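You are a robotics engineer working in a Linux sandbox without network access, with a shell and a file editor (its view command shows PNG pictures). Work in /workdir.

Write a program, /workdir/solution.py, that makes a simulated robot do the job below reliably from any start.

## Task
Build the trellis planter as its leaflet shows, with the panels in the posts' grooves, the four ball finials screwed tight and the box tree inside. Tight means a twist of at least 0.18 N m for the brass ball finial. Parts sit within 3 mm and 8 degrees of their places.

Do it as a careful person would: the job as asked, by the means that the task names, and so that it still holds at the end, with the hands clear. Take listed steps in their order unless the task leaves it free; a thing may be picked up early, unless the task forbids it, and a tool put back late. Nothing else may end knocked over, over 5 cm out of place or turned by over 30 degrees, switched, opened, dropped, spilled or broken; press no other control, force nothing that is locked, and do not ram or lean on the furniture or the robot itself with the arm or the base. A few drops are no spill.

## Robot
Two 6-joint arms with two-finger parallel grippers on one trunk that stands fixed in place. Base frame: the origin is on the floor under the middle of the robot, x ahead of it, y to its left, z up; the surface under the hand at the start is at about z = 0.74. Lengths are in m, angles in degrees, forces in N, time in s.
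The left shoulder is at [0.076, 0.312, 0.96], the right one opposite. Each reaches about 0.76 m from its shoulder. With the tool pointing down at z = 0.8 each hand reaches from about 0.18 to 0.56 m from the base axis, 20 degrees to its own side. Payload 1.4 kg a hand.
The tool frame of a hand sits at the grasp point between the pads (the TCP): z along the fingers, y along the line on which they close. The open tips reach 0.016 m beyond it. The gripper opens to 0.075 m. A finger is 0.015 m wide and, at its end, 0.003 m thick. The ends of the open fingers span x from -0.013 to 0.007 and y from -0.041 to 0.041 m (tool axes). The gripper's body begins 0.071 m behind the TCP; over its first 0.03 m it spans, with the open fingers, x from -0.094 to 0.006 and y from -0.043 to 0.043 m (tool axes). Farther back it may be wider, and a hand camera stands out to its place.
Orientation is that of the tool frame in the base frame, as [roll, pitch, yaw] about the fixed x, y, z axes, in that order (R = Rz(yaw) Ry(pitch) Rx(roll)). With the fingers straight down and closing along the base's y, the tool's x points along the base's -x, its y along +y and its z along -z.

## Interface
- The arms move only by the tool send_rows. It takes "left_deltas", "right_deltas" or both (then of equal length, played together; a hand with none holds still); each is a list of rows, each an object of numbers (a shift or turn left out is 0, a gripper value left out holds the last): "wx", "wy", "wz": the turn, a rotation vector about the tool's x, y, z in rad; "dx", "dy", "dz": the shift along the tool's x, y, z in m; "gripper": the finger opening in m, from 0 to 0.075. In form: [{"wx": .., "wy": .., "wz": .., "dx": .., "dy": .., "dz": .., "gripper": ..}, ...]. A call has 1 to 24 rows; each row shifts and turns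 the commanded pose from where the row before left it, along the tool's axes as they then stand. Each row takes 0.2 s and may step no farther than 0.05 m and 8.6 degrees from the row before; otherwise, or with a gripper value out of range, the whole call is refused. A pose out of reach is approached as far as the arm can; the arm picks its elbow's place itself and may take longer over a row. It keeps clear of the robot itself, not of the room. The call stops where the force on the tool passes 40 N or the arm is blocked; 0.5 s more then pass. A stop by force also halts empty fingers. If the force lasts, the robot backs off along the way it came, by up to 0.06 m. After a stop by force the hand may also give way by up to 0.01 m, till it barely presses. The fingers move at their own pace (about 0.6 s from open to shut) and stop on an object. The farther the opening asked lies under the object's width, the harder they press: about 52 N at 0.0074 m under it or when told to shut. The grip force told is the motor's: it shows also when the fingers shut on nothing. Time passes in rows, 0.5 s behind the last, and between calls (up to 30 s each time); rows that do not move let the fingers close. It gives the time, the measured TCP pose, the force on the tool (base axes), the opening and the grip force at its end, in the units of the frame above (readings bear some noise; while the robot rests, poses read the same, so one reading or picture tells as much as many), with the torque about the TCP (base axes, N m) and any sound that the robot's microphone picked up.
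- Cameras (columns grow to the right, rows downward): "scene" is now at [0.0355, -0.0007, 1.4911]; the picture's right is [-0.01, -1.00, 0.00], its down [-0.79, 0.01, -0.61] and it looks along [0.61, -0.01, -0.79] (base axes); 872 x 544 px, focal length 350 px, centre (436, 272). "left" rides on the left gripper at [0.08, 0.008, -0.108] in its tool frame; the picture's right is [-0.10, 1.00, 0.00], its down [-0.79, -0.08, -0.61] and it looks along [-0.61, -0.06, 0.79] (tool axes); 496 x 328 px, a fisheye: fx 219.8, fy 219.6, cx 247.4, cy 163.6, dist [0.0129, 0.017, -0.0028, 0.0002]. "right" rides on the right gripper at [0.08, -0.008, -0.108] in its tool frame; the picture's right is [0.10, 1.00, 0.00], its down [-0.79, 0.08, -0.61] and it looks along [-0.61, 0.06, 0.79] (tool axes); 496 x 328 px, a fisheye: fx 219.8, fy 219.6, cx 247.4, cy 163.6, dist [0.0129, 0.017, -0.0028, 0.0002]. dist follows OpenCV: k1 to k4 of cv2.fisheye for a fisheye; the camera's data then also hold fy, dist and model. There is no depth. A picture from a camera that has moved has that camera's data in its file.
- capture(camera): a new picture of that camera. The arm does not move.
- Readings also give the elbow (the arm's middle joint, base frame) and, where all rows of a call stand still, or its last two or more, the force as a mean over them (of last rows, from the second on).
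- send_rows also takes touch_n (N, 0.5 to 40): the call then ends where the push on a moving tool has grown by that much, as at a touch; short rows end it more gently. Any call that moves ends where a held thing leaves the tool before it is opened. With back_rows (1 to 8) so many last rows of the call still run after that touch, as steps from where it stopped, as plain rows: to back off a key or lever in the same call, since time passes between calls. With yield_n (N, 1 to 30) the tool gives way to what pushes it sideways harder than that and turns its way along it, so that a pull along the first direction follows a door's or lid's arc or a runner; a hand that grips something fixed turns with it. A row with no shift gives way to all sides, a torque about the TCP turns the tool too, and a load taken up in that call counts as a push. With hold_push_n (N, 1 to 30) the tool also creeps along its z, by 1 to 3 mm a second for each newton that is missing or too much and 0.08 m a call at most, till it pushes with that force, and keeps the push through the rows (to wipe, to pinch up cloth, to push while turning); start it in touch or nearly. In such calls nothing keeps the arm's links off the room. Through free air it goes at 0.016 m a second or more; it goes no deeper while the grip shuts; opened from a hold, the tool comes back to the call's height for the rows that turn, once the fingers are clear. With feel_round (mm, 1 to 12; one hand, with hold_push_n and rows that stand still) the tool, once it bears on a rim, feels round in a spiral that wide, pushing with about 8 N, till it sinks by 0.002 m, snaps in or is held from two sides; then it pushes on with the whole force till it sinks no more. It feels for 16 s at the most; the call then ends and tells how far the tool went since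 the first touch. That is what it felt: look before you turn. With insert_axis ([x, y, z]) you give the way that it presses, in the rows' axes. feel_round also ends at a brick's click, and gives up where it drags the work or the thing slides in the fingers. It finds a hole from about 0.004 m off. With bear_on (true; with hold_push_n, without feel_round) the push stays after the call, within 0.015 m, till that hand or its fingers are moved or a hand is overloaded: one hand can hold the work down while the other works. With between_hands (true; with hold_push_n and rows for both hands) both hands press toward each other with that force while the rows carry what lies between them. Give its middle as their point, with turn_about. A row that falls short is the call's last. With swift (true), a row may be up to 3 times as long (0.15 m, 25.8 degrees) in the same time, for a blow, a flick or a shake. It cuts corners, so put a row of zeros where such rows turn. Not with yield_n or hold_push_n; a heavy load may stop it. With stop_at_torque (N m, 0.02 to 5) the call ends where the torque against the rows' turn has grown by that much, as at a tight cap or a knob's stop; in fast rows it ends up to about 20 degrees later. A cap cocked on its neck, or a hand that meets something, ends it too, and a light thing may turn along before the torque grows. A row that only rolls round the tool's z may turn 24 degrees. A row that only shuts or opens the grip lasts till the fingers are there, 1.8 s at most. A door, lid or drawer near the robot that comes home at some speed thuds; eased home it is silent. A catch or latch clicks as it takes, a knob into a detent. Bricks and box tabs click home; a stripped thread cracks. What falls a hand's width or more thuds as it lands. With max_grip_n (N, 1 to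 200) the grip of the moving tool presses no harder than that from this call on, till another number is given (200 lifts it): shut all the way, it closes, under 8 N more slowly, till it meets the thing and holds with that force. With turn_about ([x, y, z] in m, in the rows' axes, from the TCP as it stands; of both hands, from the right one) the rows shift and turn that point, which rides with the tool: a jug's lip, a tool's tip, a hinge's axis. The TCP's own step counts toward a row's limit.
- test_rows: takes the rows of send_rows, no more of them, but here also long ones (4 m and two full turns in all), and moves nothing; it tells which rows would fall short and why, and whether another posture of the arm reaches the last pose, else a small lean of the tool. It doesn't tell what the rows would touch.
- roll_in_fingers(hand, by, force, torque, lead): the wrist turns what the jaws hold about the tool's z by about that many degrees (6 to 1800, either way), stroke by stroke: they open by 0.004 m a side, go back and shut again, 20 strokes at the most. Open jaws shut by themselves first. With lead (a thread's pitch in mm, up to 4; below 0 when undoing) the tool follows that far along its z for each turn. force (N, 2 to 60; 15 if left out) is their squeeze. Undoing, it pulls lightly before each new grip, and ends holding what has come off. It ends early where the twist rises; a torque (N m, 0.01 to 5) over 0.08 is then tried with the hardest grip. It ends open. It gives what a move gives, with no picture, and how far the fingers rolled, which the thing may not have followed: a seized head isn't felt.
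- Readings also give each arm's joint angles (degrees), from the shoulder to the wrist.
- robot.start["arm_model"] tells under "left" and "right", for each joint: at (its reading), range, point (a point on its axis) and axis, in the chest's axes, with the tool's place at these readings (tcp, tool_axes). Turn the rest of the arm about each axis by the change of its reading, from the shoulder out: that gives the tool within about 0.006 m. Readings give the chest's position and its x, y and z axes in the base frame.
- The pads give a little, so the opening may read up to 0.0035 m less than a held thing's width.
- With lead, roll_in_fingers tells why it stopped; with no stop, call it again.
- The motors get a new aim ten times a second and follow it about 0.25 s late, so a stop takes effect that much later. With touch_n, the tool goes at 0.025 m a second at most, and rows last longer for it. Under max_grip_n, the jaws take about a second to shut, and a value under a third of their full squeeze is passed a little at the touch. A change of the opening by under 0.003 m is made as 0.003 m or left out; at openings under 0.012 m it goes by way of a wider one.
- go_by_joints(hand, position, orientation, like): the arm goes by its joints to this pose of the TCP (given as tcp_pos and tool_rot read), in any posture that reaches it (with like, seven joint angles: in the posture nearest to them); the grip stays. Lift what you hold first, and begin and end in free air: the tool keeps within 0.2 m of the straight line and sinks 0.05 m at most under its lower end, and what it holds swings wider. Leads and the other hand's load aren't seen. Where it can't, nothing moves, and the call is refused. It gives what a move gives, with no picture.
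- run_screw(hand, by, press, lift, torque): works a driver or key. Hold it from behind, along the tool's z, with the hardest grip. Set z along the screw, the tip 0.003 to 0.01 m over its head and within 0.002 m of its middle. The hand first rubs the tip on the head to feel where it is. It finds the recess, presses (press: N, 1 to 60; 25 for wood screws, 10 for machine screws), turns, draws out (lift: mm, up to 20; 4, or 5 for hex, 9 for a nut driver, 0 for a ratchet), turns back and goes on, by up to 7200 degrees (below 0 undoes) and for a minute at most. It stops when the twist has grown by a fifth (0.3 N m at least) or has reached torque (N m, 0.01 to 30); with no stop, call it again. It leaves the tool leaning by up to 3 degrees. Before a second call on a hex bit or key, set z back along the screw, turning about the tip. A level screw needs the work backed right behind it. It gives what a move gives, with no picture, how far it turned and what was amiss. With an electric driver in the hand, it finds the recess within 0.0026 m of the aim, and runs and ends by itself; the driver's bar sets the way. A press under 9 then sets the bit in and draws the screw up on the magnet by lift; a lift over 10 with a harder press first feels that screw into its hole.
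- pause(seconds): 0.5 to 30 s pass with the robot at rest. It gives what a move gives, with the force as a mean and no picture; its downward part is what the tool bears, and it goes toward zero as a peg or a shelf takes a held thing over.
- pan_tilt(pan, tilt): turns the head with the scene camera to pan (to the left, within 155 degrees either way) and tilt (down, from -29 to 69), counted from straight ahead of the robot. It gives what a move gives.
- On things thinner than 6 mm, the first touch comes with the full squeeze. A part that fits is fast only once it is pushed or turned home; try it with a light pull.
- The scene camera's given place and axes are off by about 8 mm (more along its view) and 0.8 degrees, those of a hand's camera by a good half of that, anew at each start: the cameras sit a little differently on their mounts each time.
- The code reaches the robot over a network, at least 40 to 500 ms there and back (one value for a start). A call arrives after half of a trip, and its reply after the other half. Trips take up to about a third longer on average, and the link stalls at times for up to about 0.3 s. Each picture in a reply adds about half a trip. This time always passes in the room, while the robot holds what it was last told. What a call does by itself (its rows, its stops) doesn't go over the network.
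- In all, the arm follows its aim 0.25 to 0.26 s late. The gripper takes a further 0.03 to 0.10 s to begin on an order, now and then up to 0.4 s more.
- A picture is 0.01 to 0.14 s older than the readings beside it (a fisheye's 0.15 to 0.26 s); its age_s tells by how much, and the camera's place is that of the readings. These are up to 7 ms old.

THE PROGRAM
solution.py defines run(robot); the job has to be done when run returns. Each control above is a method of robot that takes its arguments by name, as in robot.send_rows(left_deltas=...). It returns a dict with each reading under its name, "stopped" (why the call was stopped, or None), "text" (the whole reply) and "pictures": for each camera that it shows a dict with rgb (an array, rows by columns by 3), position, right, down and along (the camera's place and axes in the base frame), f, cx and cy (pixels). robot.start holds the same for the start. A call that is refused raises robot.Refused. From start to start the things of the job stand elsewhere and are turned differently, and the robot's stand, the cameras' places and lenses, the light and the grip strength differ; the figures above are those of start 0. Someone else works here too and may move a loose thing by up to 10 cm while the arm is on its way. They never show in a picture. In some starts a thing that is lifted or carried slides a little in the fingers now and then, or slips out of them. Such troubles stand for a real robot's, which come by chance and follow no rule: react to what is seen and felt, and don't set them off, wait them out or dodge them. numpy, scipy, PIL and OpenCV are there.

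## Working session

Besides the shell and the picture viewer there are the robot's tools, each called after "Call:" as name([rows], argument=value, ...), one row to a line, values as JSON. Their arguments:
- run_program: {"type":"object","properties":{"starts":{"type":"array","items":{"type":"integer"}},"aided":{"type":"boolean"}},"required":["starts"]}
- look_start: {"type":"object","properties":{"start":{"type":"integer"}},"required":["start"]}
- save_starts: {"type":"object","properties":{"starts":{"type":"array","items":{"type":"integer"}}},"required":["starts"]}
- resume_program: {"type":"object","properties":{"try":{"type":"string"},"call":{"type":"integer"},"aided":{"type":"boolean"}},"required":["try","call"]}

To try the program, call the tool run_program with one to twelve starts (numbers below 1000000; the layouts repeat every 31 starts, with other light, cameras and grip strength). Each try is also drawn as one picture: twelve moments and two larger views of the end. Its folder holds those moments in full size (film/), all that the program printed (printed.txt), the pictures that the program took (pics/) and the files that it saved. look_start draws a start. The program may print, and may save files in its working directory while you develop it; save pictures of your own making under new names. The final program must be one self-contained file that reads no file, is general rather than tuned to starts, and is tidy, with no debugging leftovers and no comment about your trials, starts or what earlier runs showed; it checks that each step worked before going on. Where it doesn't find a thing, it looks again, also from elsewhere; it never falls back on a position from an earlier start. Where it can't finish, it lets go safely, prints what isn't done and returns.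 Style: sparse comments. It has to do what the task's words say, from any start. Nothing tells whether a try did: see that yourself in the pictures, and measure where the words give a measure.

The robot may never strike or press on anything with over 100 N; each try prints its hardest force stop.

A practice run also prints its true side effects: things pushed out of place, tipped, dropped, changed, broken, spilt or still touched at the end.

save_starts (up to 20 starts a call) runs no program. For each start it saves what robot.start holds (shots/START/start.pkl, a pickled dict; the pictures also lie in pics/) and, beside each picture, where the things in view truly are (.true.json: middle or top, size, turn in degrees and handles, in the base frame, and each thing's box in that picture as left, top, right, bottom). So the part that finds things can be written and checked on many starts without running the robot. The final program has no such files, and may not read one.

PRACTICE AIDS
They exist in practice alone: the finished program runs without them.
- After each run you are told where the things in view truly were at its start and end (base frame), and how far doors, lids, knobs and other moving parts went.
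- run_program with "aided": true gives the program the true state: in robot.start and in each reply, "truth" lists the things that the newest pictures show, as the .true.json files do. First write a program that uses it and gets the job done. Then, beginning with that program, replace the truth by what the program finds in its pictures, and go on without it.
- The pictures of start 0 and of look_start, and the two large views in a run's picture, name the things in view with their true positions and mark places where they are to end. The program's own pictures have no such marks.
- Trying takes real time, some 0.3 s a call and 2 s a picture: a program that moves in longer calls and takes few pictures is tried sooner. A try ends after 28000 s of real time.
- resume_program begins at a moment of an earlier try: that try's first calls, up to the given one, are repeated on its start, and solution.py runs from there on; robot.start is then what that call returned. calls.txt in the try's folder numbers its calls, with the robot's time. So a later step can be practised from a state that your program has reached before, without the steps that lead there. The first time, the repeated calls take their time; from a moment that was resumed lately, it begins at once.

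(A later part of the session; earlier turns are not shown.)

View /workdir/runs/034_start102/film.png

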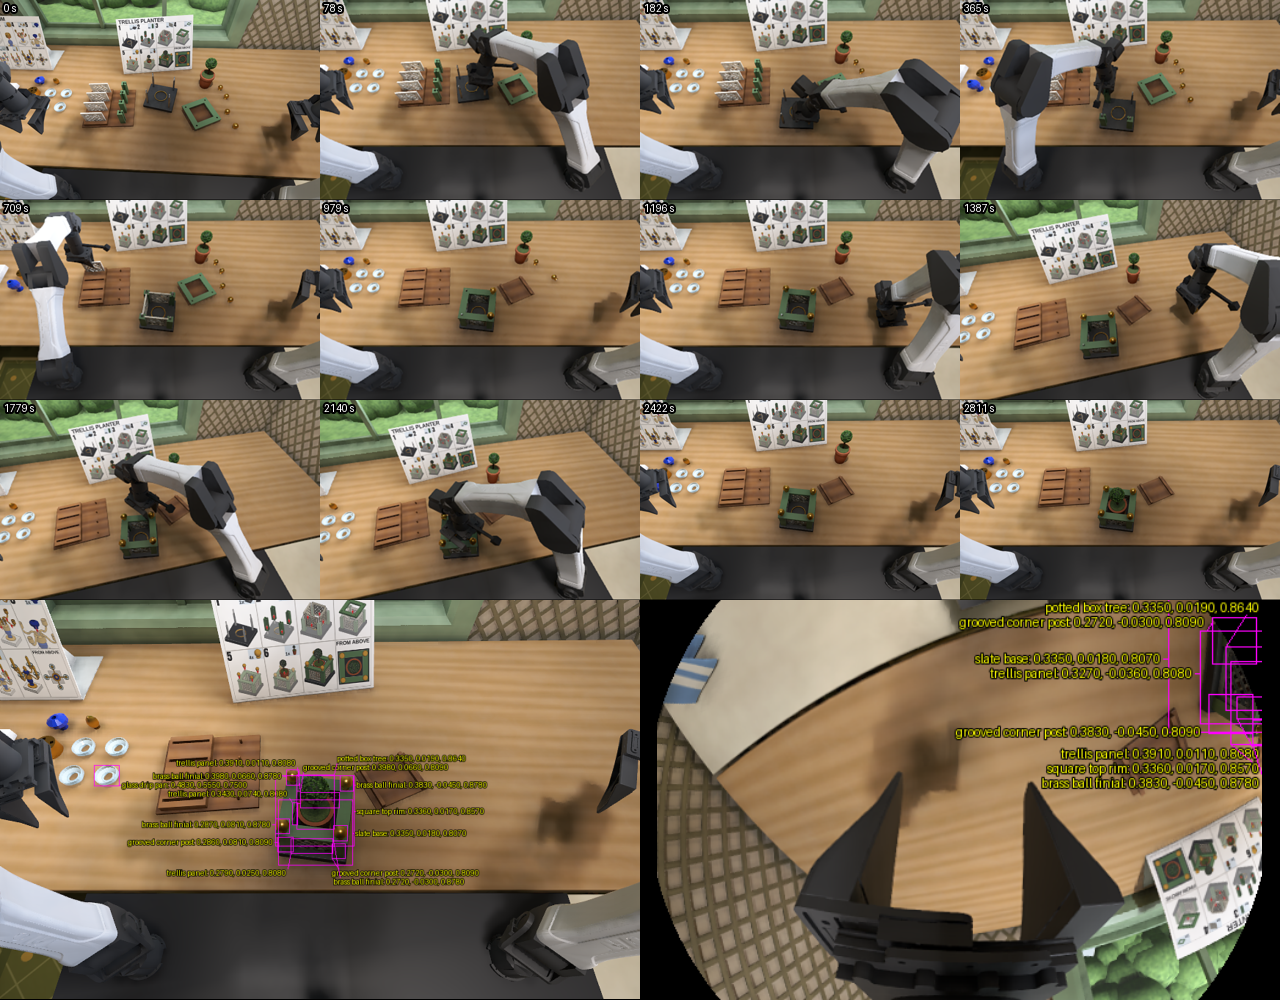

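```bash
cd /workdir; mkdir -p old/src_034 && cp src/*.py old/src_034/; cp solution.py old/solution_034_dev.py; wc -l src/*.py; cat dev/make.py; cat src/a_geometry.py src/b_shapes.py
```

```text
   172 src/a_geometry.py
   255 src/b_shapes.py
   345 src/c_estimate.py
   223 src/d_arm.py
   100 src/e_survey.py
   272 src/f_cell.py
   305 src/g_search.py
   463 src/h_build.py
  2135 total
"""make.py [stop] [state file] [extra file] : dev build; make.py final : clean build"""
import sys,glob,base64
src=''.join(open(f).read() for f in sorted(glob.glob('/workdir/src/*.py')))
if sys.argv[1:2]==['final']: open('/workdir/solution.py','w').write(src);sys.exit()
a=sys.argv[1:]+['']*4
res=base64.b64encode(open(a[1],'rb').read()).decode() if a[1] else ''
src+=open('/workdir/dev/common.py').read()+'\nSTOP=%r\nRESUME=%r\n'%(a[0],res)+open('/workdir/dev/hooks.py').read()
if a[2]: src+=open(a[2]).read()
open('/workdir/solution.py','w').write(src);compile(src,'s','exec')
"""Builds the trellis planter: posts, panels, top rim, finials and box tree."""
import itertools
from contextlib import suppress
from functools import partial

import cv2
import numpy as np
from scipy.linalg import block_diag
from scipy.optimize import linear_sum_assignment
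from scipy.sparse.csgraph import dijkstra
from scipy.spatial import ConvexHull, KDTree
from scipy.spatial.transform import Rotation

MM = 0.001
TABLE = 0.74
UP = np.array([0.0, 0.0, 1.0])


# ---------------------------------------------------------------- poses

def unit(v):
    v = np.asarray(v, float)
    return v / np.maximum(np.linalg.norm(v, axis=-1, keepdims=True), 1e-12)


def wrap(angle, period=360.0):
    return (angle + period / 2) % period - period / 2


def shift(x=0.0, y=0.0, z=0.0):
    T = np.eye(4)
    T[:3, 3] = x, y, z
    return T


def turn(axis, degrees):
    c, s = np.cos(np.radians(degrees)), np.sin(np.radians(degrees))
    i, j = {'x': (1, 2), 'y': (2, 0), 'z': (0, 1)}[axis]
    T = np.eye(4)
    T[i, i], T[i, j], T[j, i], T[j, j] = c, -s, s, c
    return T


def pose_of(rotation, position):
    T = np.eye(4)
    T[:3, :3], T[:3, 3] = rotation, position
    return T


def inv(T):
    return pose_of(T[:3, :3].T, -T[:3, :3].T @ T[:3, 3])


def apply(T, points):
    return np.asarray(points, float) @ T[:3, :3].T + T[:3, 3]


def step_pose(step):
    return pose_of(Rotation.from_rotvec(step[3:]).as_matrix(), step[:3])


def step_between(A, B):
    """Shift and rotation vector that lead from A to B, in A's axes."""
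    D = inv(A) @ B
    return np.r_[D[:3, 3], Rotation.from_matrix(D[:3, :3]).as_rotvec()]


def apart(A, B):
    step = step_between(A, B)
    return np.linalg.norm(step[:3]), np.degrees(np.linalg.norm(step[3:]))


def between(A, B, share):
    return A @ step_pose(step_between(A, B) * share)


def standing(x, y, z, yaw=0.0):
    return shift(x, y, z) @ turn('z', yaw)


def yaw_of(T):
    return np.degrees(np.arctan2(T[1, 0] - T[0, 1], T[0, 0] + T[1, 1]))


def tilt_of(T):
    return np.degrees(np.arccos(np.clip(T[2, 2], -1, 1)))


def heading(T):
    """The yaw along which a tool points or leans."""
    return np.degrees(np.arctan2(-T[0, 1], T[1, 1]))


def pointing(yaw=0.0, lean=0.0):
    """Tool axes: fingers down, then leant so that they point out along yaw."""
    return turn('z', yaw) @ turn('y', 180 - lean)


# ---------------------------------------------------------------- arm kinematics

SIGN = {'left': 1.0, 'right': -1.0}
# The first joint is held short of its range, so that no arm reaches across the chest.
JOINT_LOW = np.array([-148.0, -88, 2, -88, 2, -118])
JOINT_HIGH = np.array([84.0, 118, 175, 88, 178, 118])
UPPER_ARM, FOREARM, WRIST_LINK = 0.264, np.array([0.245, 0.0, 0.06]), 0.074
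WRIST_TO_TCP = np.array([0.044, 0.0, 0.1663])
HAND_SPHERES = np.array([[80, 0, -115, 35], [-44, 45, -95, 45], [-44, -45, -95, 45], [-44, 0, -166, 65]]) * MM


def shoulder(side):
    return np.array([0.06, 0.3 * SIGN[side], 0.96])


def link_frames(side, q):
    s = SIGN[side]
    frames = [shift(*shoulder(side)) @ turn('z', -s * q[0])]
    for link in (shift(x=0.02) @ turn('y', q[1]),
                 shift(z=UPPER_ARM) @ turn('y', q[2] - 90),
                 shift(*FOREARM) @ turn('y', q[3] - 90),
                 shift(z=-WRIST_LINK) @ turn('x', s * (q[4] - 90)),
                 turn('z', s * q[5]),
                 turn('y', 180) @ shift(*WRIST_TO_TCP)):
        frames.append(frames[-1] @ link)
    return frames


def forward(side, q):
    return link_frames(side, q)[-1]


def joint_twists(side, q, about):
    """Motion of the point `about` and turn of the tool for one radian of each joint."""
    s, columns = SIGN[side], []
    for frame, axis, sign in zip(link_frames(side, q), (2, 1, 1, 1, 0, 2), (-s, 1, 1, 1, s, s)):
        spin = sign * frame[:3, axis]
        columns.append(np.r_[np.cross(spin, about - frame[:3, 3]), spin])
    return np.array(columns).T


def inverse(side, T):
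    """Joint angles for a tool pose, and their least distance from a limit (below 0: out of reach)."""
    s = SIGN[side]
    wrist = apply(T, -WRIST_TO_TCP) - shoulder(side)
    swing = np.degrees(np.arctan2(wrist[1], wrist[0]))
    M = turn('z', -swing) @ T @ turn('y', 180)
    pitch = np.arctan2(M[0, 2], M[2, 2])
    out = np.hypot(wrist[0], wrist[1]) - 0.02 + WRIST_LINK * np.sin(pitch)
    up = wrist[2] + WRIST_LINK * np.cos(pitch)
    fore = np.linalg.norm(FOREARM)
    cos_bend = (out ** 2 + up ** 2 - UPPER_ARM ** 2 - fore ** 2) / (2 * UPPER_ARM * fore)
    bend = np.arccos(np.clip(cos_bend, -1, 1))
    q2 = np.arctan2(out, up) - np.arctan2(fore * np.sin(bend), UPPER_ARM + fore * np.cos(bend))
    q3 = bend + np.arctan2(FOREARM[2], FOREARM[0])
    q = np.degrees([-s * np.radians(swing), q2, q3, pitch - q2 - q3 + np.pi,
                    np.pi / 2 - s * np.arcsin(np.clip(M[1, 2], -1, 1)), s * np.arctan2(M[1, 0], M[1, 1])])
    return q, min(joint_room(q), body_room(side, T) / MM, 100 * (1 - cos_bend) if cos_bend > 1 else np.inf)


def joint_room(q):
    """How far joint angles stay from their limits and from a stretched elbow."""
    stretch = np.interp(q[2], (0, 13.8, 28, 46, 180), (-3, 0, 3, 16, 90))
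    return min((q - JOINT_LOW).min(), (JOINT_HIGH - q).min(), stretch)


def body_room(side, T):
    """How far the hand and its camera stay from the robot's own trunk, shoulder and neck."""
    centres = apply(T, HAND_SPHERES[:, :3])
    trunk = np.hypot(np.maximum(centres[:, 0] - 0.158, 0), np.maximum(centres[:, 2] - 0.915, 0))
    out = np.maximum(np.hypot(*(centres - shoulder(side))[:, :2].T) - 0.055, 0)
    column = np.hypot(out, np.maximum(centres[:, 2] - 1.02, 0))
    neck = np.hypot(*centres[:, :2].T) - 0.085
    return (np.min([trunk, column, neck], axis=0) - HAND_SPHERES[:, 3]).min()


# ---------------------------------------------------------------- shapes

class Shape:
    """A part's edges as sample points and its bulk as convex solids. Given in mm, kept in m."""

    def __init__(self, spacing=2.5):
        self.spacing = spacing * MM
        self.samples = np.zeros((0, 13))
        self.cones, self.balls, self.solids, self.hulls, self.paints = [], [], [], [], []
        self.skin, self.tints = np.zeros((0, 3)), set()

    def edge(self, a, b, face1, face2, weight=1.0):
        a, b = np.array(a) * MM, np.array(b) * MM
        count = max(2, round(np.linalg.norm(b - a) / self.spacing))
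        rows = [np.r_[a + f * (b - a), unit(b - a), face1, face2, weight]
                for f in (np.arange(count) + 0.75) / (count + 0.5)]
        self.samples = np.vstack([self.samples, rows])

    def outline(self, corners, z, face, weight=1.0):
        """A level polygon; material lies to the left of its sides."""
        for a, b in zip(corners, np.roll(corners, -1, axis=0)):
            self.edge([*a, z], [*b, z], face, unit([b[1] - a[1], a[0] - b[0], 0]), weight)

    def uprights(self, corners, z0, z1, weight=1.0):
        for a, b, c in zip(np.roll(corners, 1, axis=0), corners, np.roll(corners, -1, axis=0)):
            n1, n2 = unit([b[1] - a[1], a[0] - b[0], 0]), unit([c[1] - b[1], b[0] - c[0], 0])
            if np.cross(n1, n2)[2] > 0:
                self.edge([*b, z0], [*b, z1], n1, n2, weight)

    def circle(self, centre, radius, face, outward=1.0, weight=1.0):
        ways = np.c_[ring(1.0, max(10, round(2 * np.pi * radius * MM / self.spacing)))]
        rows = [np.r_[(np.array(centre) + radius * np.r_[way, 0]) * MM, -way[1], way[0], 0, face, outward * way, 0, weight]
                for way in ways]
        self.samples = np.vstack([self.samples, rows])

    def cone(self, centre, z0, r0, z1, r1, weight=1.0):
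        self.cones.append((np.array(centre) * MM, z0 * MM, r0 * MM, z1 * MM, r1 * MM, weight))

    def ball(self, centre, radius, lowest, weight=1.0):
        self.balls.append((np.array(centre) * MM, radius * MM, lowest * MM, weight))

    def solid(self, corners):
        corners = np.array(corners) * MM
        hull = ConvexHull(corners)
        self.hulls.append(corners)
        self.solids.append(np.unique(hull.equations.round(7), axis=0))
        for i, j in {tuple(sorted(pair)) for face in hull.simplices for pair in itertools.combinations(face, 2)}:
            count = int(np.linalg.norm(corners[i] - corners[j]) / (12 * MM)) + 2
            self.skin = np.vstack([self.skin, np.linspace(corners[i], corners[j], count)])
        self.skin = np.unique(self.skin.round(5), axis=0)

    def prism(self, corners, z0, z1, top=None):
        top = corners if top is None else top
        self.solid([[*c, z0] for c in corners] + [[*c, z1] for c in top])

    def paint(self, tint, spots, z, weight=1.0):
        """Spots at which a picture shows this colour, or, with a weight below 0, does not."""
        self.paints.append((tint, np.array([[*spot, h] for spot in spots for h in np.ravel(z)]) * MM, weight))
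        self.tints.add(tint)

    def edges_from(self, eye):
        """Points, tangents and weights of the edges that face the eye."""
        point, tangent, n1, n2 = (self.samples[:, i:i + 3] for i in (0, 3, 6, 9))
        sight = unit(eye - point)
        facing = np.maximum((sight * n1).sum(1), (sight * n2).sum(1)) > 0.08
        parts = [np.c_[point, tangent, self.samples[:, 12]][facing]]
        for centre, z0, r0, z1, r1, weight in self.cones:
            count = max(2, round((z1 - z0) / self.spacing))
            f = (np.arange(count) + 0.75) / (count + 0.5)
            slope, off = (r1 - r0) / (z1 - z0), eye[:2] - centre
            cosine = (r0 + slope * (eye[2] - z0)) / np.linalg.norm(off)
            for side in (1, -1) if abs(cosine) < 0.95 else ():
                a = np.arctan2(off[1], off[0]) + side * np.arccos(cosine)
                out = np.array([np.cos(a), np.sin(a), 0])
                point = np.r_[centre, z0] + np.outer(f * (z1 - z0), UP) + np.outer(r0 + f * (r1 - r0), out)
                parts.append(np.c_[point, np.tile(np.r_[unit(UP + slope * out), weight], (count, 1))])
        for centre, radius, lowest, weight in self.balls:
            sight, sine = unit(eye - centre), radius / np.linalg.norm(eye - centre)
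            across = unit(np.cross(sight, [0.1, 0.2, 1]))
            ways = ring(1.0, max(24, round(7 * radius / self.spacing))) @ [across, np.cross(sight, across)]
            point = centre + radius * (sine * sight + np.sqrt(1 - sine ** 2) * ways)
            parts.append(np.c_[point, np.cross(sight, ways), np.full(len(ways), weight)][point[:, 2] > lowest])
        return np.vstack(parts)

    def hides(self, eye, points):
        hidden = np.zeros(len(points), bool)
        for planes in self.solids:
            height = points @ planes[:, :3].T + planes[:, 3]
            rate = planes[:, :3] @ eye + planes[:, 3] - height
            crossing = -height / np.where(np.abs(rate) < 1e-9, 1e-9, rate)
            enter = np.where(rate < -1e-9, crossing, 0).max(1)
            hidden |= np.where(rate < -1e-9, 1, crossing).min(1) > np.maximum(enter, 0)
        return hidden

    def distance(self, points):
        """A lower bound on how far the nearest of the points lies outside."""
        return min(((points @ planes[:, :3].T + planes[:, 3]).max(1).min() for planes in self.solids), default=1.0)


def square(half_x, half_y=None, centre=(0.0, 0.0)):
    half_y = half_x if half_y is None else half_y
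    return np.array([[-half_x, -half_y], [half_x, -half_y], [half_x, half_y], [-half_x, half_y]]) + centre


def ring(radius, count=12):
    angles = np.arange(count) * 2 * np.pi / count
    return radius * np.column_stack([np.cos(angles), np.sin(angles)])


def border(half):
    return np.vstack([square(half), square(half, half / 3), square(half / 3, half)])


def base_shape():
    shape = Shape(3.0)
    shape.outline(square(75.6), 26, UP)
    shape.outline(square(75.8), 8, -UP, 0.3)
    shape.uprights(square(75.6), 10, 24, 0.3)
    shape.prism(square(74.8), 8.5, 25.5)
    shape.circle([0, 0, 31], 31.9, UP, -1, 0.3)
    for corner in square(56):
        shape.uprights(square(4, centre=corner), 28, 103, 0.5)
        shape.cone(corner, 113, 2.5, 131, 2.5)
        shape.prism(square(3.6, centre=corner), 26, 108)
        shape.prism(ring(2.1, 6) + corner, 108, 133)
    shape.paint('slate', np.vstack([border(67), square(12)]), 26)
    shape.paint('slate', border(90), 20, -1.0)
    return shape


def post_shape():
    shape, h, g, d = Shape(2.0), 12, 3.8, 7.55
    section = np.array([[-h, -h], [h, -h], [h, -g], [d, -g], [d, g], [h, g],
                        [h, h], [g, h], [g, d], [-g, d], [-g, h], [-h, h]])
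    shape.outline(section, 86, UP, 1.5)
    shape.outline(square(4.5)[::-1], 86, UP, 1.5)
    shape.outline(section, 0, -UP, 0.7)
    shape.uprights(section, 1, 85, 0.5)
    shape.prism(square(11.6), 0.4, 85.6)
    shape.paint('green', square(7), (8, 43, 78), 0.4)
    return shape


def panel_shape():
    shape = Shape(2.5)
    shape.outline(square(47.5, 3), 85, UP)
    shape.outline(square(47.5, 3), 0, -UP, 0.8)
    shape.uprights(square(47.5, 3), 1, 84, 0.8)
    shape.prism(square(47.1, 2.7), 0.4, 84.6)
    shape.paint('white', [(-42, 0), (42, 0)], (6, 30, 55, 79), 0.2)
    shape.paint('white', [(-15, 0), (15, 0)], (6, 79), 0.1)
    return shape


def rack_shape():
    shape = Shape(5.0)
    shape.outline(square(112.5, 125, (0, 75)), 8, UP, 0.3)
    shape.prism(square(112, 124.5, (0, 75)), 0, 7.5)
    shape.prism(square(103, 57, (0, 130)), 7, 26)
    shape.paint('board', border(1) * [102, 115] + [0, 75], 8, 0.6)
    shape.paint('board', border(1) * [125, 138] + [0, 75], 0, -0.6)
    return shape


def rim_shape():
    shape = Shape(3.0)
    shape.outline(square(71), 10, UP)
    shape.outline(square(71), 0, -UP, 0.5)
    shape.uprights(square(71), 1, 9, 0.5)
    shape.outline(square(44)[::-1], 10, UP)
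    for corner in square(56):
        shape.circle([*corner, 10], 3.5, UP, -1)
    for quarter in range(4):
        shape.prism(square(70.6, 13.1, (0, 57.5)) @ turn('z', 90 * quarter)[:2, :2], 0.4, 9.6)
    shape.paint('green', np.vstack([border(64), border(51)]), 10)
    shape.paint('green', np.vstack([border(84), square(28)]), 10, -1.0)
    return shape


def finial_shape():
    shape = Shape(1.6)
    shape.ball([0, 0, BALL_HEIGHT / MM], 13.45, 10)
    shape.circle([0, 0, 0], 9, -UP, 1, 0.7)
    shape.circle([0, 0, 2.5], 9, UP, 1, 0.7)
    shape.prism(ring(8.6), 0.3, 2.2)
    shape.prism(ring(6), 2, 9)
    shape.solid([[*c, BALL_HEIGHT / MM + z] for z, r in ((-11.5, 5), (-5, 11.4), (5, 11.4), (11.5, 5)) for c in ring(r)])
    shape.paint('brass', ring(8, 8), 19.5)
    shape.paint('brass', ring(23, 10), 19.5, -2.0)
    return shape


def tree_shape():
    shape = Shape(3.0)
    shape.cone([0, 0], 3, 28.3, 72, 34.9)
    shape.cone([0, 0], 77, 39, 89, 39)
    shape.circle([0, 0, 0], 28, -UP, 1, 0.5)
    shape.circle([0, 0, 76], 39, -UP, 1, 0.5)
    shape.circle([0, 0, 90], 39, UP)
    shape.circle([0, 0, 90], 31, UP, -1, 0.5)
    shape.cone([0, 0], 97, 4, 137, 3.7)
    shape.ball([0, 0, CROWN_HEIGHT / MM], 27.5, 143, 0.5)
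    shape.prism(ring(27.5, 16), 0.5, 76, ring(34.6, 16))
    shape.prism(ring(38.5, 16), 76.5, 89.5)
    shape.prism(ring(3.2, 6), 89, 142)
    shape.solid([[*c, CROWN_HEIGHT / MM + z] for z, r in ((-25, 10), (-11, 24.5), (11, 24.5), (25, 10)) for c in ring(r)])
    shape.paint('clay', np.vstack([ring(20, 8)]), (5, 30))
    shape.paint('clay', ring(50, 10), 10, -0.5)
    shape.paint('green', ring(17, 6), (90, 167), 0.6)
    return shape


def finger_shapes(mirror):
    """One finger, from its pad's plane outward: the edges that the hand's camera sees, and its bulk."""
    outer = np.array([[5.82, 3.24, 14], [6.26, 4.36, 6], [5.73, 6.41, -4], [7.16, 8.08, -16],
                      [6.34, 15.08, -30], [6.45, 19.87, -42]])
    inner = np.array([[-6.53, 0.21, 14], [-14.38, 0.1, 5], [-26.04, 0.71, -8], [-45.76, 2.1, -30]])
    tip = np.array([[5.82, 0.6, 15.85], [5.82, 2.85, 15.85]])
    flip, toward_camera = np.array([1, mirror, 1]), unit([0.6, 0, -0.8])
    edges, bulk = Shape(1.8), Shape()
    for line in (outer, inner, tip):
        for a, b in zip(line * flip, line[1:] * flip):
            edges.edge(a, b, toward_camera, toward_camera, 2.0 if line is tip else 1.0)
    for z0, z1 in ((17, -16), (-16, -72)):
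        corners = []
        for z in (z0, z1):
            back = np.interp(z, [-72, -30, -8, 17], [-85, -47, -27.5, -6])
            thick = np.interp(z, [-72, -16, 17], [36, 10, 4.5])
            corners += [[x, y, z] for x in (8, back) for y in (-1, thick if x > 0 else 0.8 * thick)]
        bulk.solid(np.array(corners) * flip)
    return edges, bulk


def hand_shape():
    shape = Shape()
    shape.prism(square(52, 68, (-43, 0)), -110, -67)
    shape.prism(ring(36, 8) + [-44, 0], -200, -110)
    return shape


def block_shape(corners, z0, z1):
    shape = Shape()
    shape.prism(corners, z0, z1)
    return shape


SLAB_TOP, POST_TOP, RIM_TOP, STUD_TOP = 26 * MM, 112 * MM, 122 * MM, 133 * MM
POST_LENGTH, PANEL_HEIGHT, ROD_OFFSET = 86 * MM, 85 * MM, 56 * MM
BALL_HEIGHT, CROWN_HEIGHT = 19.5 * MM, 167 * MM
REST_TOP, RACK_TOP, RACK_ROW = 17 * MM, 8 * MM, np.array([-87, -29, 29, 87]) * MM
SHAPES = {'base': base_shape(), 'post': post_shape(), 'panel': panel_shape(), 'rack': rack_shape(),
          'rim': rim_shape(), 'rest': block_shape(square(75), 0, 16), 'finial': finial_shape(), 'tree': tree_shape()}
CAMERA_HOUSING, WRIST = block_shape(square(18), -34, 2), block_shape(square(61, 35, (26, 0)), -36, 100)
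```

```bash
cd /workdir; cat src/c_estimate.py src/d_arm.py
```

```text
# ---------------------------------------------------------------- pictures

EDGE_NOISE, LEAST_EDGE = 1.2, 8.0


class View:
    """A picture and the frame of the camera that took it."""

    def __init__(self, picture, camera):
        self.camera = camera
        self.rgb = picture['rgb'].astype(np.float32)
        self.focal = np.array([picture['f'], picture.get('fy', picture['f'])])
        self.centre = np.array([picture['cx'], picture['cy']]) - 0.5
        self.dist = picture.get('dist')
        self.maps = {}
        self.usable = np.zeros(self.rgb.shape[:2], np.uint8)
        self.usable[4:-4, 4:-4] = 1
        if self.dist is not None:
            rows, cols = np.indices(self.usable.shape)
            self.usable[np.hypot(cols - self.centre[0], rows - self.centre[1]) > 1.09 * self.focal[0]] = 0
        self.faint = np.interp(np.median(self.rgb[self.usable > 0]), (50, 100), (5.0, 8.0))

    def bend(self, theta):
        k, t2 = self.dist, theta ** 2
        return theta * (1 + t2 * (k[0] + t2 * (k[1] + t2 * (k[2] + t2 * k[3]))))

    def lens(self, points):
        """Pixels of points given in the camera's frame."""
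        if self.dist is None:
            return points[..., :2] / np.maximum(points[..., 2:], 1e-3) * self.focal + self.centre
        r = np.maximum(np.hypot(points[..., 0], points[..., 1]), 1e-9)
        scale = self.bend(np.minimum(np.arctan2(r, points[..., 2]), 1.6)) / r
        return points[..., :2] * scale[..., None] * self.focal + self.centre

    def pixels(self, points):
        return self.lens(apply(inv(self.camera.pose), points))

    def look_up(self, image, pixels):
        height, width = image.shape[:2]
        cols = np.clip(pixels[..., 0] + 0.5, 0, width - 1).astype(int)
        rows = np.clip(pixels[..., 1] + 0.5, 0, height - 1).astype(int)
        return image[rows, cols]

    def sample(self, image, pixels):
        flat = pixels.reshape(len(pixels), -1, 2).astype(np.float32)
        values = cv2.remap(image, flat, None, cv2.INTER_CUBIC, borderMode=cv2.BORDER_REPLICATE)
        return values.reshape(pixels.shape[:-1] + image.shape[2:])

    def edge_maps(self, blur):
        """How clearly the picture has an edge, for each of eight directions of its normal."""
        if blur not in self.maps:
            smooth = cv2.GaussianBlur(self.rgb, (0, 0), 0.8)
            gx, gy = cv2.Sobel(smooth, -1, 1, 0, scale=1 / 8), cv2.Sobel(smooth, -1, 0, 1, scale=1 / 8)
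            xx, xy, yy = (gx * gx).sum(2), (gx * gy).sum(2), (gy * gy).sum(2)
            clear = self.usable / (xx + yy + self.faint ** 2) / 0.6
            layers = []
            for a in np.arange(8) * np.pi / 4:
                layer = np.maximum((xx - yy) * np.cos(a) + 2 * xy * np.sin(a) - 0.4 * (xx + yy), 0) * clear
                layer = cv2.GaussianBlur(layer.astype(np.float32), (0, 0), blur)
                layers.append(layer - 0.7 * cv2.GaussianBlur(layer, (0, 0), 3 * blur + 3))
            self.maps[blur] = np.stack(layers, -1)
        return self.maps[blur]

    def edge_scores(self, points, tangents, weights, moves, blur):
        """Mean edge evidence for the points under each of several rigid moves."""
        maps, scores = self.edge_maps(blur), []
        to_camera = (inv(self.camera.pose) @ moves).astype(np.float32)
        both = np.vstack([points, points + MM * tangents]).astype(np.float32)
        for part in np.array_split(to_camera, len(moves) * len(points) // 200000 + 1):
            uv = self.lens(both @ part[:, :3, :3].transpose(0, 2, 1) + part[:, None, :3, 3])
            uv, along = uv[:, :len(points)], uv[:, len(points):] - uv[:, :len(points)]
            layer = np.rint(np.arctan2(along[..., 0], -along[..., 1]) * 8 / np.pi).astype(int) % 8
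            cols = np.clip(uv[..., 0] + 0.5, 0, maps.shape[1] - 1).astype(int)
            rows = np.clip(uv[..., 1] + 0.5, 0, maps.shape[0] - 1).astype(int)
            scores.append(maps[rows, cols, layer] @ weights / weights.sum())
        return np.concatenate(scores)


def camera_pose(picture):
    axes = np.column_stack([picture['right'], picture['down'], picture['along']])
    return pose_of(Rotation.from_matrix(axes).as_matrix(), picture['position'])


class Edges:
    """The edge samples of one body that a view should show."""

    def __init__(self, view, body, screens):
        self.view, self.body = view, body
        pose, eye = body.pose, view.camera.at
        rows = body.shape.edges_from(apply(inv(pose), eye))
        world, tangents = apply(pose, rows[:, :3]), rows[:, 3:6] @ pose[:3, :3].T
        uv = view.pixels(world)
        along = (view.pixels(world + 1e-4 * tangents) - uv) / 1e-4
        keep = view.look_up(view.usable, uv) > 0
        for screen in {body, *screens}:
            keep[keep] = ~screen.hides(eye, world[keep])
        density = np.clip(np.linalg.norm(along, axis=1) * body.shape.spacing / 2.5, 0.1, 1.3)
        self.points, self.tangents, self.uv = rows[keep, :3], tangents[keep], uv[keep]
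        self.normal, self.weight = unit(along[keep, ::-1] * [1, -1]), (rows[:, 6] * density)[keep]
        self.found, self.strength = self.uv.copy(), np.zeros(len(self.uv))

    def world(self):
        return apply(self.body.pose, self.points)

    def measure(self, reach):
        """Finds, across each sample, the likeliest edge of the picture."""
        if not len(self.uv):
            return self
        s = np.arange(-np.ceil(reach) - 1.5, np.ceil(reach) + 1.6, 0.5)
        tangent = self.normal[:, ::-1] * [1, -1]
        grid = (self.uv[:, None, None] + s[None, :, None, None] * self.normal[:, None, None]
                + np.array([-1.2, 0, 1.2])[None, None, :, None] * tangent[:, None, None])
        profile = self.view.sample(self.view.rgb, grid).mean(2)
        slope = np.linalg.norm(profile[:, 3:] + profile[:, 2:-1] - profile[:, 1:-2] - profile[:, :-3], axis=2) / 2
        s = (s[1:-2] + s[2:-1]) / 2
        before, peak, after = slope[:, :-2], slope[:, 1:-1], slope[:, 2:]
        offset = s[1:-1] + 0.25 * (before - after) / np.minimum(before - 2 * peak + after, -1e-6)
        strength = peak ** 2 / (peak ** 2 + self.view.faint ** 2) * ((peak >= before) & (peak > after))
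        score = strength * np.sqrt(peak) * np.exp(-(offset / reach) ** 2 * 1.5) * (np.abs(offset) < reach + 0.5)
        best = np.arange(len(score)), score.argmax(1)
        self.strength = strength[best] * (score[best] > 0)
        self.found = self.uv + self.normal * np.where(self.strength > 0, offset[best], 0)[:, None]
        return self

    def misses(self):
        return ((self.found - self.view.pixels(self.world())) * self.normal).sum(1)

    def slopes(self, about):
        """How far each sample moves across its edge for a shift of the body and a turn about a point."""
        world = self.world()
        uv = self.view.pixels(world + 1e-5 * np.eye(4, 3, -1)[:, None])
        slope = ((uv[1:] - uv[0]) * self.normal).sum(2).T / 1e-5
        return np.c_[slope, np.cross(world - about, slope)]

    def extent(self):
        return float(self.weight.sum())

    def hits(self):
        return float((self.weight * self.strength * (np.abs(self.misses()) < 1.0)).sum())


def agreement(sets):
    """The share of the expected edges that the picture confirms."""
    return sum(edges.hits() for edges in sets) / (sum(edges.extent() for edges in sets) + 2.0)


# ---------------------------------------------------------------- estimating poses

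def doubt(shifts, turns):
    """Standard deviations of a pose, from mm and degrees."""
    return np.r_[np.broadcast_to(shifts, 3) * MM, np.radians(np.broadcast_to(turns, 3))]


class Frame:
    """A pose on a parent frame. Its errors are a shift and a turn about `pivot`, in its own axes."""

    def __init__(self, parent, local, shape=None, pivot=(0.0, 0.0, 0.0)):
        self.parent, self.local, self.shape, self.pivot = parent, local, shape, shift(*pivot)

    @property
    def pose(self):
        return self.local if self.parent is None else self.parent.pose @ self.local

    @property
    def at(self):
        return self.pose[:3, 3]

    def hides(self, eye, points):
        inward = inv(self.pose)
        return self.shape.hides(apply(inward, eye), apply(inward, points))

    def move(self, step):
        self.local = self.local @ self.pivot @ step_pose(step) @ inv(self.pivot)

    def twists(self, about):
        frame = self.pose @ self.pivot
        axes = frame[:3, :3]
        return np.block([[axes, np.cross(axes.T, about - frame[:3, 3]).T], [np.zeros((3, 3)), axes]])


class JointErrors(Frame):
    """The tool's frame; its errors are those of the arm's joint readings, in degrees."""

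    def __init__(self, parent, arm):
        super().__init__(parent, np.zeros(6))
        self.arm = arm

    @property
    def pose(self):
        return self.arm.pose

    def move(self, step):
        self.local = self.local + step

    def twists(self, about):
        return joint_twists(self.arm.side, self.arm.joints, about) * np.pi / 180


class Estimate:
    """A Kalman filter over all uncertain frames, fed by the edges that the pictures show."""

    def __init__(self):
        self.slots, self.cov = {}, np.zeros((0, 0))
        self.random = np.random.default_rng(0)

    def forget(self, frame, spread, keep=0.0):
        """Sets how uncertain a frame is; `keep` is the share of its old error that stays."""
        if frame not in self.slots:
            self.slots[frame] = slice(len(self.cov), len(self.cov) + 6)
            self.cov = block_diag(self.cov, np.zeros((6, 6)))
        slot = self.slots[frame]
        self.cov[slot] *= np.reshape(keep, (-1, 1))
        self.cov[:, slot] *= keep
        self.cov[slot, slot] += np.diag(np.square(spread))
        return frame

    def loosen(self, frame, spread):
        self.forget(frame, spread, 1.0)

    def twists(self, frame, about):
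        result = np.zeros((6, len(self.cov)))
        while frame is not None:
            if frame in self.slots:
                result[:, self.slots[frame]] = frame.twists(about)
            frame = frame.parent
        return result

    def relative(self, body, other, about):
        return self.twists(body, about) - self.twists(other, about)

    def move(self, step):
        for frame, slot in self.slots.items():
            if step[slot].any():
                frame.move(step[slot])

    def state(self):
        return [frame.local for frame in self.slots], self.cov.copy()

    def restore(self, state):
        for frame, local in zip(self.slots, state[0]):
            frame.local = local
        self.cov = state[1].copy()

    def pin(self, view, body, pixels):
        """Takes the body's place in the picture as known to so many pixels."""
        uv = view.pixels(body.at + 1e-5 * np.eye(4, 3, -1))
        slopes = (uv[1:] - uv[0]).T / 1e-5 @ self.relative(body, view.camera, body.at)[:3]
        shared = self.cov @ slopes.T
        self.cov = self.cov - shared @ np.linalg.solve(slopes @ shared + pixels ** 2 * np.eye(2), shared.T)

    def candidates(self, view, bodies, screens, count=3):
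        """The likeliest places of the bodies, taken as one, each as a move in the world."""
        sets = [Edges(view, body, screens) for body in bodies]
        points, tangents = np.vstack([e.world() for e in sets]), np.vstack([e.tangents for e in sets])
        weights = np.concatenate([e.weight for e in sets])
        if weights.sum() < LEAST_EDGE:
            return []
        some = self.random.permutation(len(points))[:160]
        points, tangents, weights, centre = points[some], tangents[some], weights[some], points.mean(0)
        relative = self.relative(bodies[0], view.camera, centre)
        root = np.linalg.cholesky(relative @ self.cov @ relative.T + 1e-13 * np.eye(6))
        flow = (view.pixels(points + 1e-3 * (root[:3].T[:, None] + np.cross(root[3:].T[:, None], points - centre)))
                - view.pixels(points)).reshape(6, -1) / 1e-3
        power, axes = np.linalg.eigh(flow @ flow.T / len(points))
        size = np.sqrt(np.maximum(power, 1e-6))
        if size.max() < 0.6:
            return [np.eye(4)]

        def moves(draws):
            twists = draws @ (root @ axes).T
            result = np.tile(np.eye(4), (len(draws), 1, 1))
            result[:, :3, :3] = Rotation.from_rotvec(twists[:, 3:]).as_matrix()
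            result[:, :3, 3] = centre + twists[:, :3] - result[:, :3, :3] @ centre
            return result

        def ranked(draws, blur):
            scores = view.edge_scores(points, tangents, weights, moves(draws), blur)
            return draws[np.argsort(0.001 * (draws ** 2).sum(1) - scores)]

        blur = 1.3 if np.prod(1 + 2.5 * size) < 15000 else 2.6
        total = int(np.clip(np.prod(1 + 3.2 * size / blur), 300, 25000))
        draws = ranked(self.random.normal(0, 1.4, (total, 6)) * (size > 0.3), blur)
        for stride in (blur, 0.8):
            seeds = distinct(draws, size, 2.0, 16)
            near = self.random.normal(0, 1, (80, 1, 6)) * np.minimum(0.6 * stride / size, 0.7)
            draws = ranked(np.vstack([seeds, (seeds + near).reshape(-1, 6)]), 1.3)
        return moves(distinct(draws, size, 3.0, count))

    def displace(self, view, body, move):
        """Makes the least change of the unknowns that moves the body so against the camera."""
        wanted, total = inv(view.camera.pose) @ move @ body.pose, np.zeros(len(self.cov))
        for _ in range(2):
            goal, pose = view.camera.pose @ wanted, body.pose
            twist = np.r_[goal[:3, 3] - pose[:3, 3], Rotation.from_matrix(goal[:3, :3] @ pose[:3, :3].T).as_rotvec()]
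            relative = self.relative(body, view.camera, pose[:3, 3])
            spread = relative @ self.cov @ relative.T + np.diag(doubt(0.2, 0.1) ** 2)
            step = self.cov @ relative.T @ np.linalg.solve(spread, twist)
            self.move(step)
            total += step
        return total

    def fit(self, view, bodies, screens, change):
        """Lays the bodies' edges on the picture's and tells how well they agree."""
        identity = np.eye(len(self.cov))
        for reach in (3.0, 2.0, 1.4, 1.4):
            sets = [Edges(view, body, screens).measure(reach) for body in bodies]
            for scale in (0.5 * reach, 0.3 * reach):
                information, pull = np.zeros_like(self.cov), np.zeros(len(self.cov))
                for edges in sets:
                    about, miss = edges.body.at, edges.misses()
                    relative, slopes = self.relative(edges.body, view.camera, about), edges.slopes(about)
                    weight = edges.weight * edges.strength / (1 + (miss / scale) ** 2) / EDGE_NOISE ** 2
                    information += relative.T @ (slopes.T * weight) @ slopes @ relative
                    pull += relative.T @ (slopes.T @ (weight * miss))
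                system = identity + self.cov @ information
                wanted = np.linalg.solve(system, self.cov @ (pull + information @ change))
                self.move(wanted - change)
                change = wanted
        cov = np.linalg.solve(system, self.cov)
        self.cov = (cov + cov.T) / 2
        return agreement(sets)

    def find(self, view, bodies, screens, least):
        """Looks for the bodies near where they are expected, and keeps what it learns if they are there."""
        before = self.state()
        best, found = 0.0, before
        for move in self.candidates(view, bodies, screens):
            share = self.fit(view, bodies, screens, self.displace(view, bodies[0], move))
            if share > best + 0.01:
                best, found = share, self.state()
            self.restore(before)
        if best >= least:
            self.restore(found)
        return best


def distinct(draws, scale, gap, count):
    """The first draws that lie at least `gap` apart."""
    chosen, draws = [], draws[:3000]
    while len(draws) and len(chosen) < count:
        chosen.append(draws[0])
        draws = draws[np.linalg.norm((draws - draws[0]) * scale, axis=1) > gap]
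    return np.array(chosen)


# ---------------------------------------------------------------- arms

class Trouble(Exception):
    """A step could not be done."""


class OutOfReach(Trouble):
    """No way to do a step was found."""


FRICTION = np.array([0.4, 1.25, 0.95, 0.8, 0.7, 0.62])
STIFFNESS = np.array([80.0, 80, 80, 10, 10, 10])
BACKLASH = np.array([0.13, 0.08, 0.08, 0.05, 0.05, 0.1])
JOINT_DOUBT = np.array([1.0, 1.2, 1.4, 1.6, 1.4, 2.0])
JOINT_PLAY = np.array([0.08, 0.12, 0.15, 0.2, 0.15, 0.2])
ROW_KEYS = ('dx', 'dy', 'dz', 'wx', 'wy', 'wz')
FULL_OPENING = 75 * MM
THREAD_PITCH = 1 * MM
WIDTHS = {'base': 8 * MM, 'post': 24 * MM, 'panel': 6 * MM, 'rim': 27 * MM, 'finial': 26 * MM, 'tree': 54 * MM}


def read_pose(reply, side):
    rotation = Rotation.from_euler('xyz', reply[side + '_tool_rot'], degrees=True)
    return pose_of(rotation.as_matrix(), reply[side + '_tcp_pos'])


class Arm:
    """One arm, moved in true poses: it allows for the joints' errors, friction and sag."""

    def __init__(self, robot, side, estimate):
        self.robot, self.side, self.estimate = robot, side, estimate
        self.errors = estimate.forget(JointErrors(None, self), JOINT_DOUBT)
        self.tool = estimate.forget(JointErrors(self.errors, self), JOINT_PLAY)
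        mount = inv(read_pose(robot.start, side)) @ camera_pose(robot.start['pictures'][side])
        self.camera = estimate.forget(Frame(self.tool, mount), doubt((3.5, 3.5, 5.5), 0.4))
        shapes = [finger_shapes(mirror) for mirror in (1, -1)]
        self.outlines = [Frame(self.tool, np.eye(4), edges) for edges, _ in shapes]
        self.fingers = [Frame(self.tool, np.eye(4), bulk) for _, bulk in shapes]
        self.bulk = [*self.fingers, Frame(self.tool, np.eye(4), hand_shape())]
        self.housing = Frame(self.tool, mount, CAMERA_HOUSING)
        self.palm = Frame(self.tool, np.eye(4), pivot=(-3 * MM, 0, 7 * MM))
        self.reading = inverse(side, read_pose(robot.start, side))[0]
        self.slack, self.sag, self.friction = np.zeros(6), np.zeros(6), FRICTION.copy()
        self.command, self.held, self.errand, self.tries, self.load = None, None, None, 0, 0.0
        self.take(robot.start)

    @property
    def joints(self):
        return self.reading + self.slack + self.errors.local + self.tool.local

    @property
    def pose(self):
        return forward(self.side, self.joints)

    @property
    def hold(self):
        """The tool's pose in the frame of the part that it holds."""
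        return inv(self.palm.local @ self.held.local)

    @property
    def has_dropped(self):
        return self.held is not None and self.gap < WIDTHS[self.held.kind] / 3

    def solve(self, pose):
        q, margin = inverse(self.side, pose)
        return q, min(margin, joint_room(q - self.errors.local))

    def margin(self, pose):
        return self.solve(pose)[1]

    def wrist(self, pose):
        return link_frames(self.side, inverse(self.side, pose)[0])[4]

    def take(self, reply, through=()):
        """Takes in a reply's readings; `through` are the readings passed on the way."""
        way = np.diff([self.reading, *through, inverse(self.side, read_pose(reply, self.side))[0]], axis=0)
        for step in way:
            self.slack = np.clip(self.slack - step, -BACKLASH, BACKLASH)
        self.reading = self.reading + way.sum(0)
        keep = np.exp(-np.abs(way).sum() / 60)
        self.tool.local = self.tool.local * keep
        self.estimate.forget(self.tool, JOINT_PLAY * np.sqrt(1 - keep ** 2), keep)
        self.estimate.loosen(self.errors, np.full(6, 0.04 * np.sqrt(1 - keep ** 2)))
        self.gap = reply[self.side + '_finger_gap']
        for finger, mirror in zip(self.outlines + self.fingers, (1, -1, 1, -1)):
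            finger.local = shift(y=mirror * self.gap / 2)

    def droop(self, q):
        """How far above these joint angles the motors must aim to hold the arm and its load there."""
        if not self.load:
            return self.sag
        centre = apply(forward(self.side, q) @ inv(self.pose), self.held.at)
        return self.sag + np.degrees(9.81 * self.load * joint_twists(self.side, q, centre)[2] / STIFFNESS)

    def drag(self, q):
        """How far friction holds each joint back; at the shoulder it grows with the reach."""
        reach = np.linalg.norm((forward(self.side, q)[:3, 3] - shoulder(self.side))[:2])
        return self.friction * [1, 0.4 + 2 * reach, 1, 1, 1, 1]

    def resync(self):
        """Sets the commanded pose, which a stop leaves unknown, to where the arm is."""
        pose = forward(self.side, self.reading + self.droop(self.joints))
        position = pose[:3, 3].round(4)
        angles = Rotation.from_matrix(pose[:3, :3]).as_euler('xyz', degrees=True).round(1)
        self.command = forward(self.side, self.reading)
        with suppress(self.robot.Refused):
            self.take(self.robot.go_by_joints(hand=self.side, position=position.tolist(), orientation=angles.tolist()))
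            self.command = pose_of(Rotation.from_euler('xyz', angles, degrees=True).as_matrix(), position)

    def send(self, aims, opening=None, through=()):
        """Plays one row for each joint aim. Returns whether all of them ran."""
        if self.command is None:
            self.resync()
        rows = []
        for aim in aims:
            goal = forward(self.side, aim)
            distance, angle = apart(self.command, goal)
            for left in range(int(max(distance / 0.048, angle / 8.3)) + 1, 0, -1):
                step = (step_between(self.command, goal) / left).round(4)
                self.command = self.command @ step_pose(step)
                rows.append(dict(zip(ROW_KEYS, step.tolist())))
        if opening is not None:
            rows[0]['gripper'] = opening
        for first in range(0, len(rows), 24):
            reply = self.robot.send_rows(**{self.side + '_deltas': rows[first:first + 24]})
            if reply['stopped'] or cut_short(reply):
                self.take(reply)
                self.resync()
                return False
        self.take(reply, through)
        return True

    def follow(self, path, opening=None, free=True, lead=0.0):
        """Moves through true joint angles, one row each. In free air it learns from where it ends."""
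        path = np.vstack([self.joints, path]) - self.errors.local - self.tool.local
        speed = np.diff(path, axis=0)
        pace = np.abs(speed).max(1, keepdims=True)
        way = np.clip(speed / (pace + 1e-6) * pace.sum() / 0.1, -1, 1)
        readings = path[1:] + way * BACKLASH - (1 - np.abs(way)) * self.slack
        aims = [q + sense * self.drag(q) + self.droop(q) + lead for q, sense in zip(readings, way)]
        done = self.send(aims + [aims[-1]] * 2 + [readings[-1] + self.droop(readings[-1])], opening, readings[:-3])
        moving = np.abs(speed[-8:].sum(0)) > 0.8
        if self.has_dropped:
            raise Trouble(f'the {self.held.kind} slipped out of the fingers')
        if free and not done:
            passed = np.linalg.norm(path - self.reading, axis=1).argmin()
            self.send([q + self.droop(q) for q in path[passed::-1]])
            raise Trouble('the arm was stopped on its way')
        if free:
            error = np.clip(readings[-1] - self.reading, -1.5, 1.5) * moving
            self.friction = np.clip(self.friction + 0.08 * error * way[-1], 0.6 * FRICTION, 1.5 * FRICTION)
            self.sag += 0.15 * error
        return done

    def line(self, *poses, speed=0.02, **options):
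        """Moves along straight lines; `speed` is the longest row."""
        path, start = [], self.pose
        for goal in poses:
            distance, angle = apart(start, goal)
            path += [between(start, goal, share) for share in eased(max(distance / speed, angle / (250 * speed)))]
            start = goal
        solved = [self.solve(pose) for pose in path]
        if min(margin for _, margin in solved) < min(0.0, self.margin(self.pose)):
            raise Trouble('a pose is out of reach')
        return self.follow([q for q, _ in solved], **options)

    def settle(self, goal):
        """Moves to a pose at which the hand may touch something. Returns how far from it it stays."""
        for _ in range(3):
            if not self.line(goal, free=False) or not 2 * MM < apart(self.pose, goal)[0] < 9 * MM:
                break
        return apart(self.pose, goal)[0]

    def rise(self, height, **options):
        """Goes straight up, as far as the reach allows."""
        goals = [shift(z=z) @ self.pose for z in np.linspace(height, 0, 8)]
        self.line(next(goal for goal in goals if self.margin(goal) >= min(self.margin(self.pose), 2) - 1e-6), **options)

    def swing(self, goal, **options):
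        """Moves straight in joint space."""
        start, (end, margin) = self.joints, self.solve(goal)
        if margin < 0:
            raise Trouble('a pose is out of reach')
        distance, angle = apart(self.pose, goal)
        rows = max(distance / 0.03, angle / 6.5, np.abs(end - start).max() / 7)
        return self.follow([start + share * (end - start) for share in eased(rows)], **options)

    def haul(self, pose, lead):
        """Pulls a load along the table, aiming ahead by `lead`. Returns the lead that it should have had."""
        self.line(pose, speed=0.01, free=False, lead=lead)
        lead = np.clip(lead + 0.8 * (inverse(self.side, pose)[0] - self.joints), -7, 7)
        self.relax()
        return lead

    def relax(self):
        """Stops pressing on whatever the hand touches."""
        return self.send([self.reading + self.droop(self.joints)])

    def grip(self, opening, force=200):
        rows = {self.side + '_deltas': [{'gripper': float(opening)}]}
        self.take(self.robot.send_rows(max_grip_n=force, **rows))

    def roll(self, degrees, torque):
        """Turns what lies between the jaws clockwise. Returns how far, and whether it met that torque."""
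        reply = self.robot.roll_in_fingers(hand=self.side, by=degrees, force=20, torque=torque,
                                           lead=np.sign(degrees) * THREAD_PITCH / MM)
        self.take(reply)
        self.resync()
        return reply['fingers rolled'], 'rose to the torque' in reply['text']


def eased(rows):
    """Shares of a move, row by row, that start and end gently; `rows` is its length at full speed."""
    steps = np.r_[0.35, 0.7, np.ones(int(np.ceil(max(rows - 2.2, 0)))), 0.7, 0.35, 0.15]
    if rows < 1:
        steps = np.ones(int(4 + 3 * rows))
    return np.cumsum(steps) / steps.sum()


def cut_short(reply):
    return 'commanded pose' in reply['text'] or 'out of reach' in reply['text']
```

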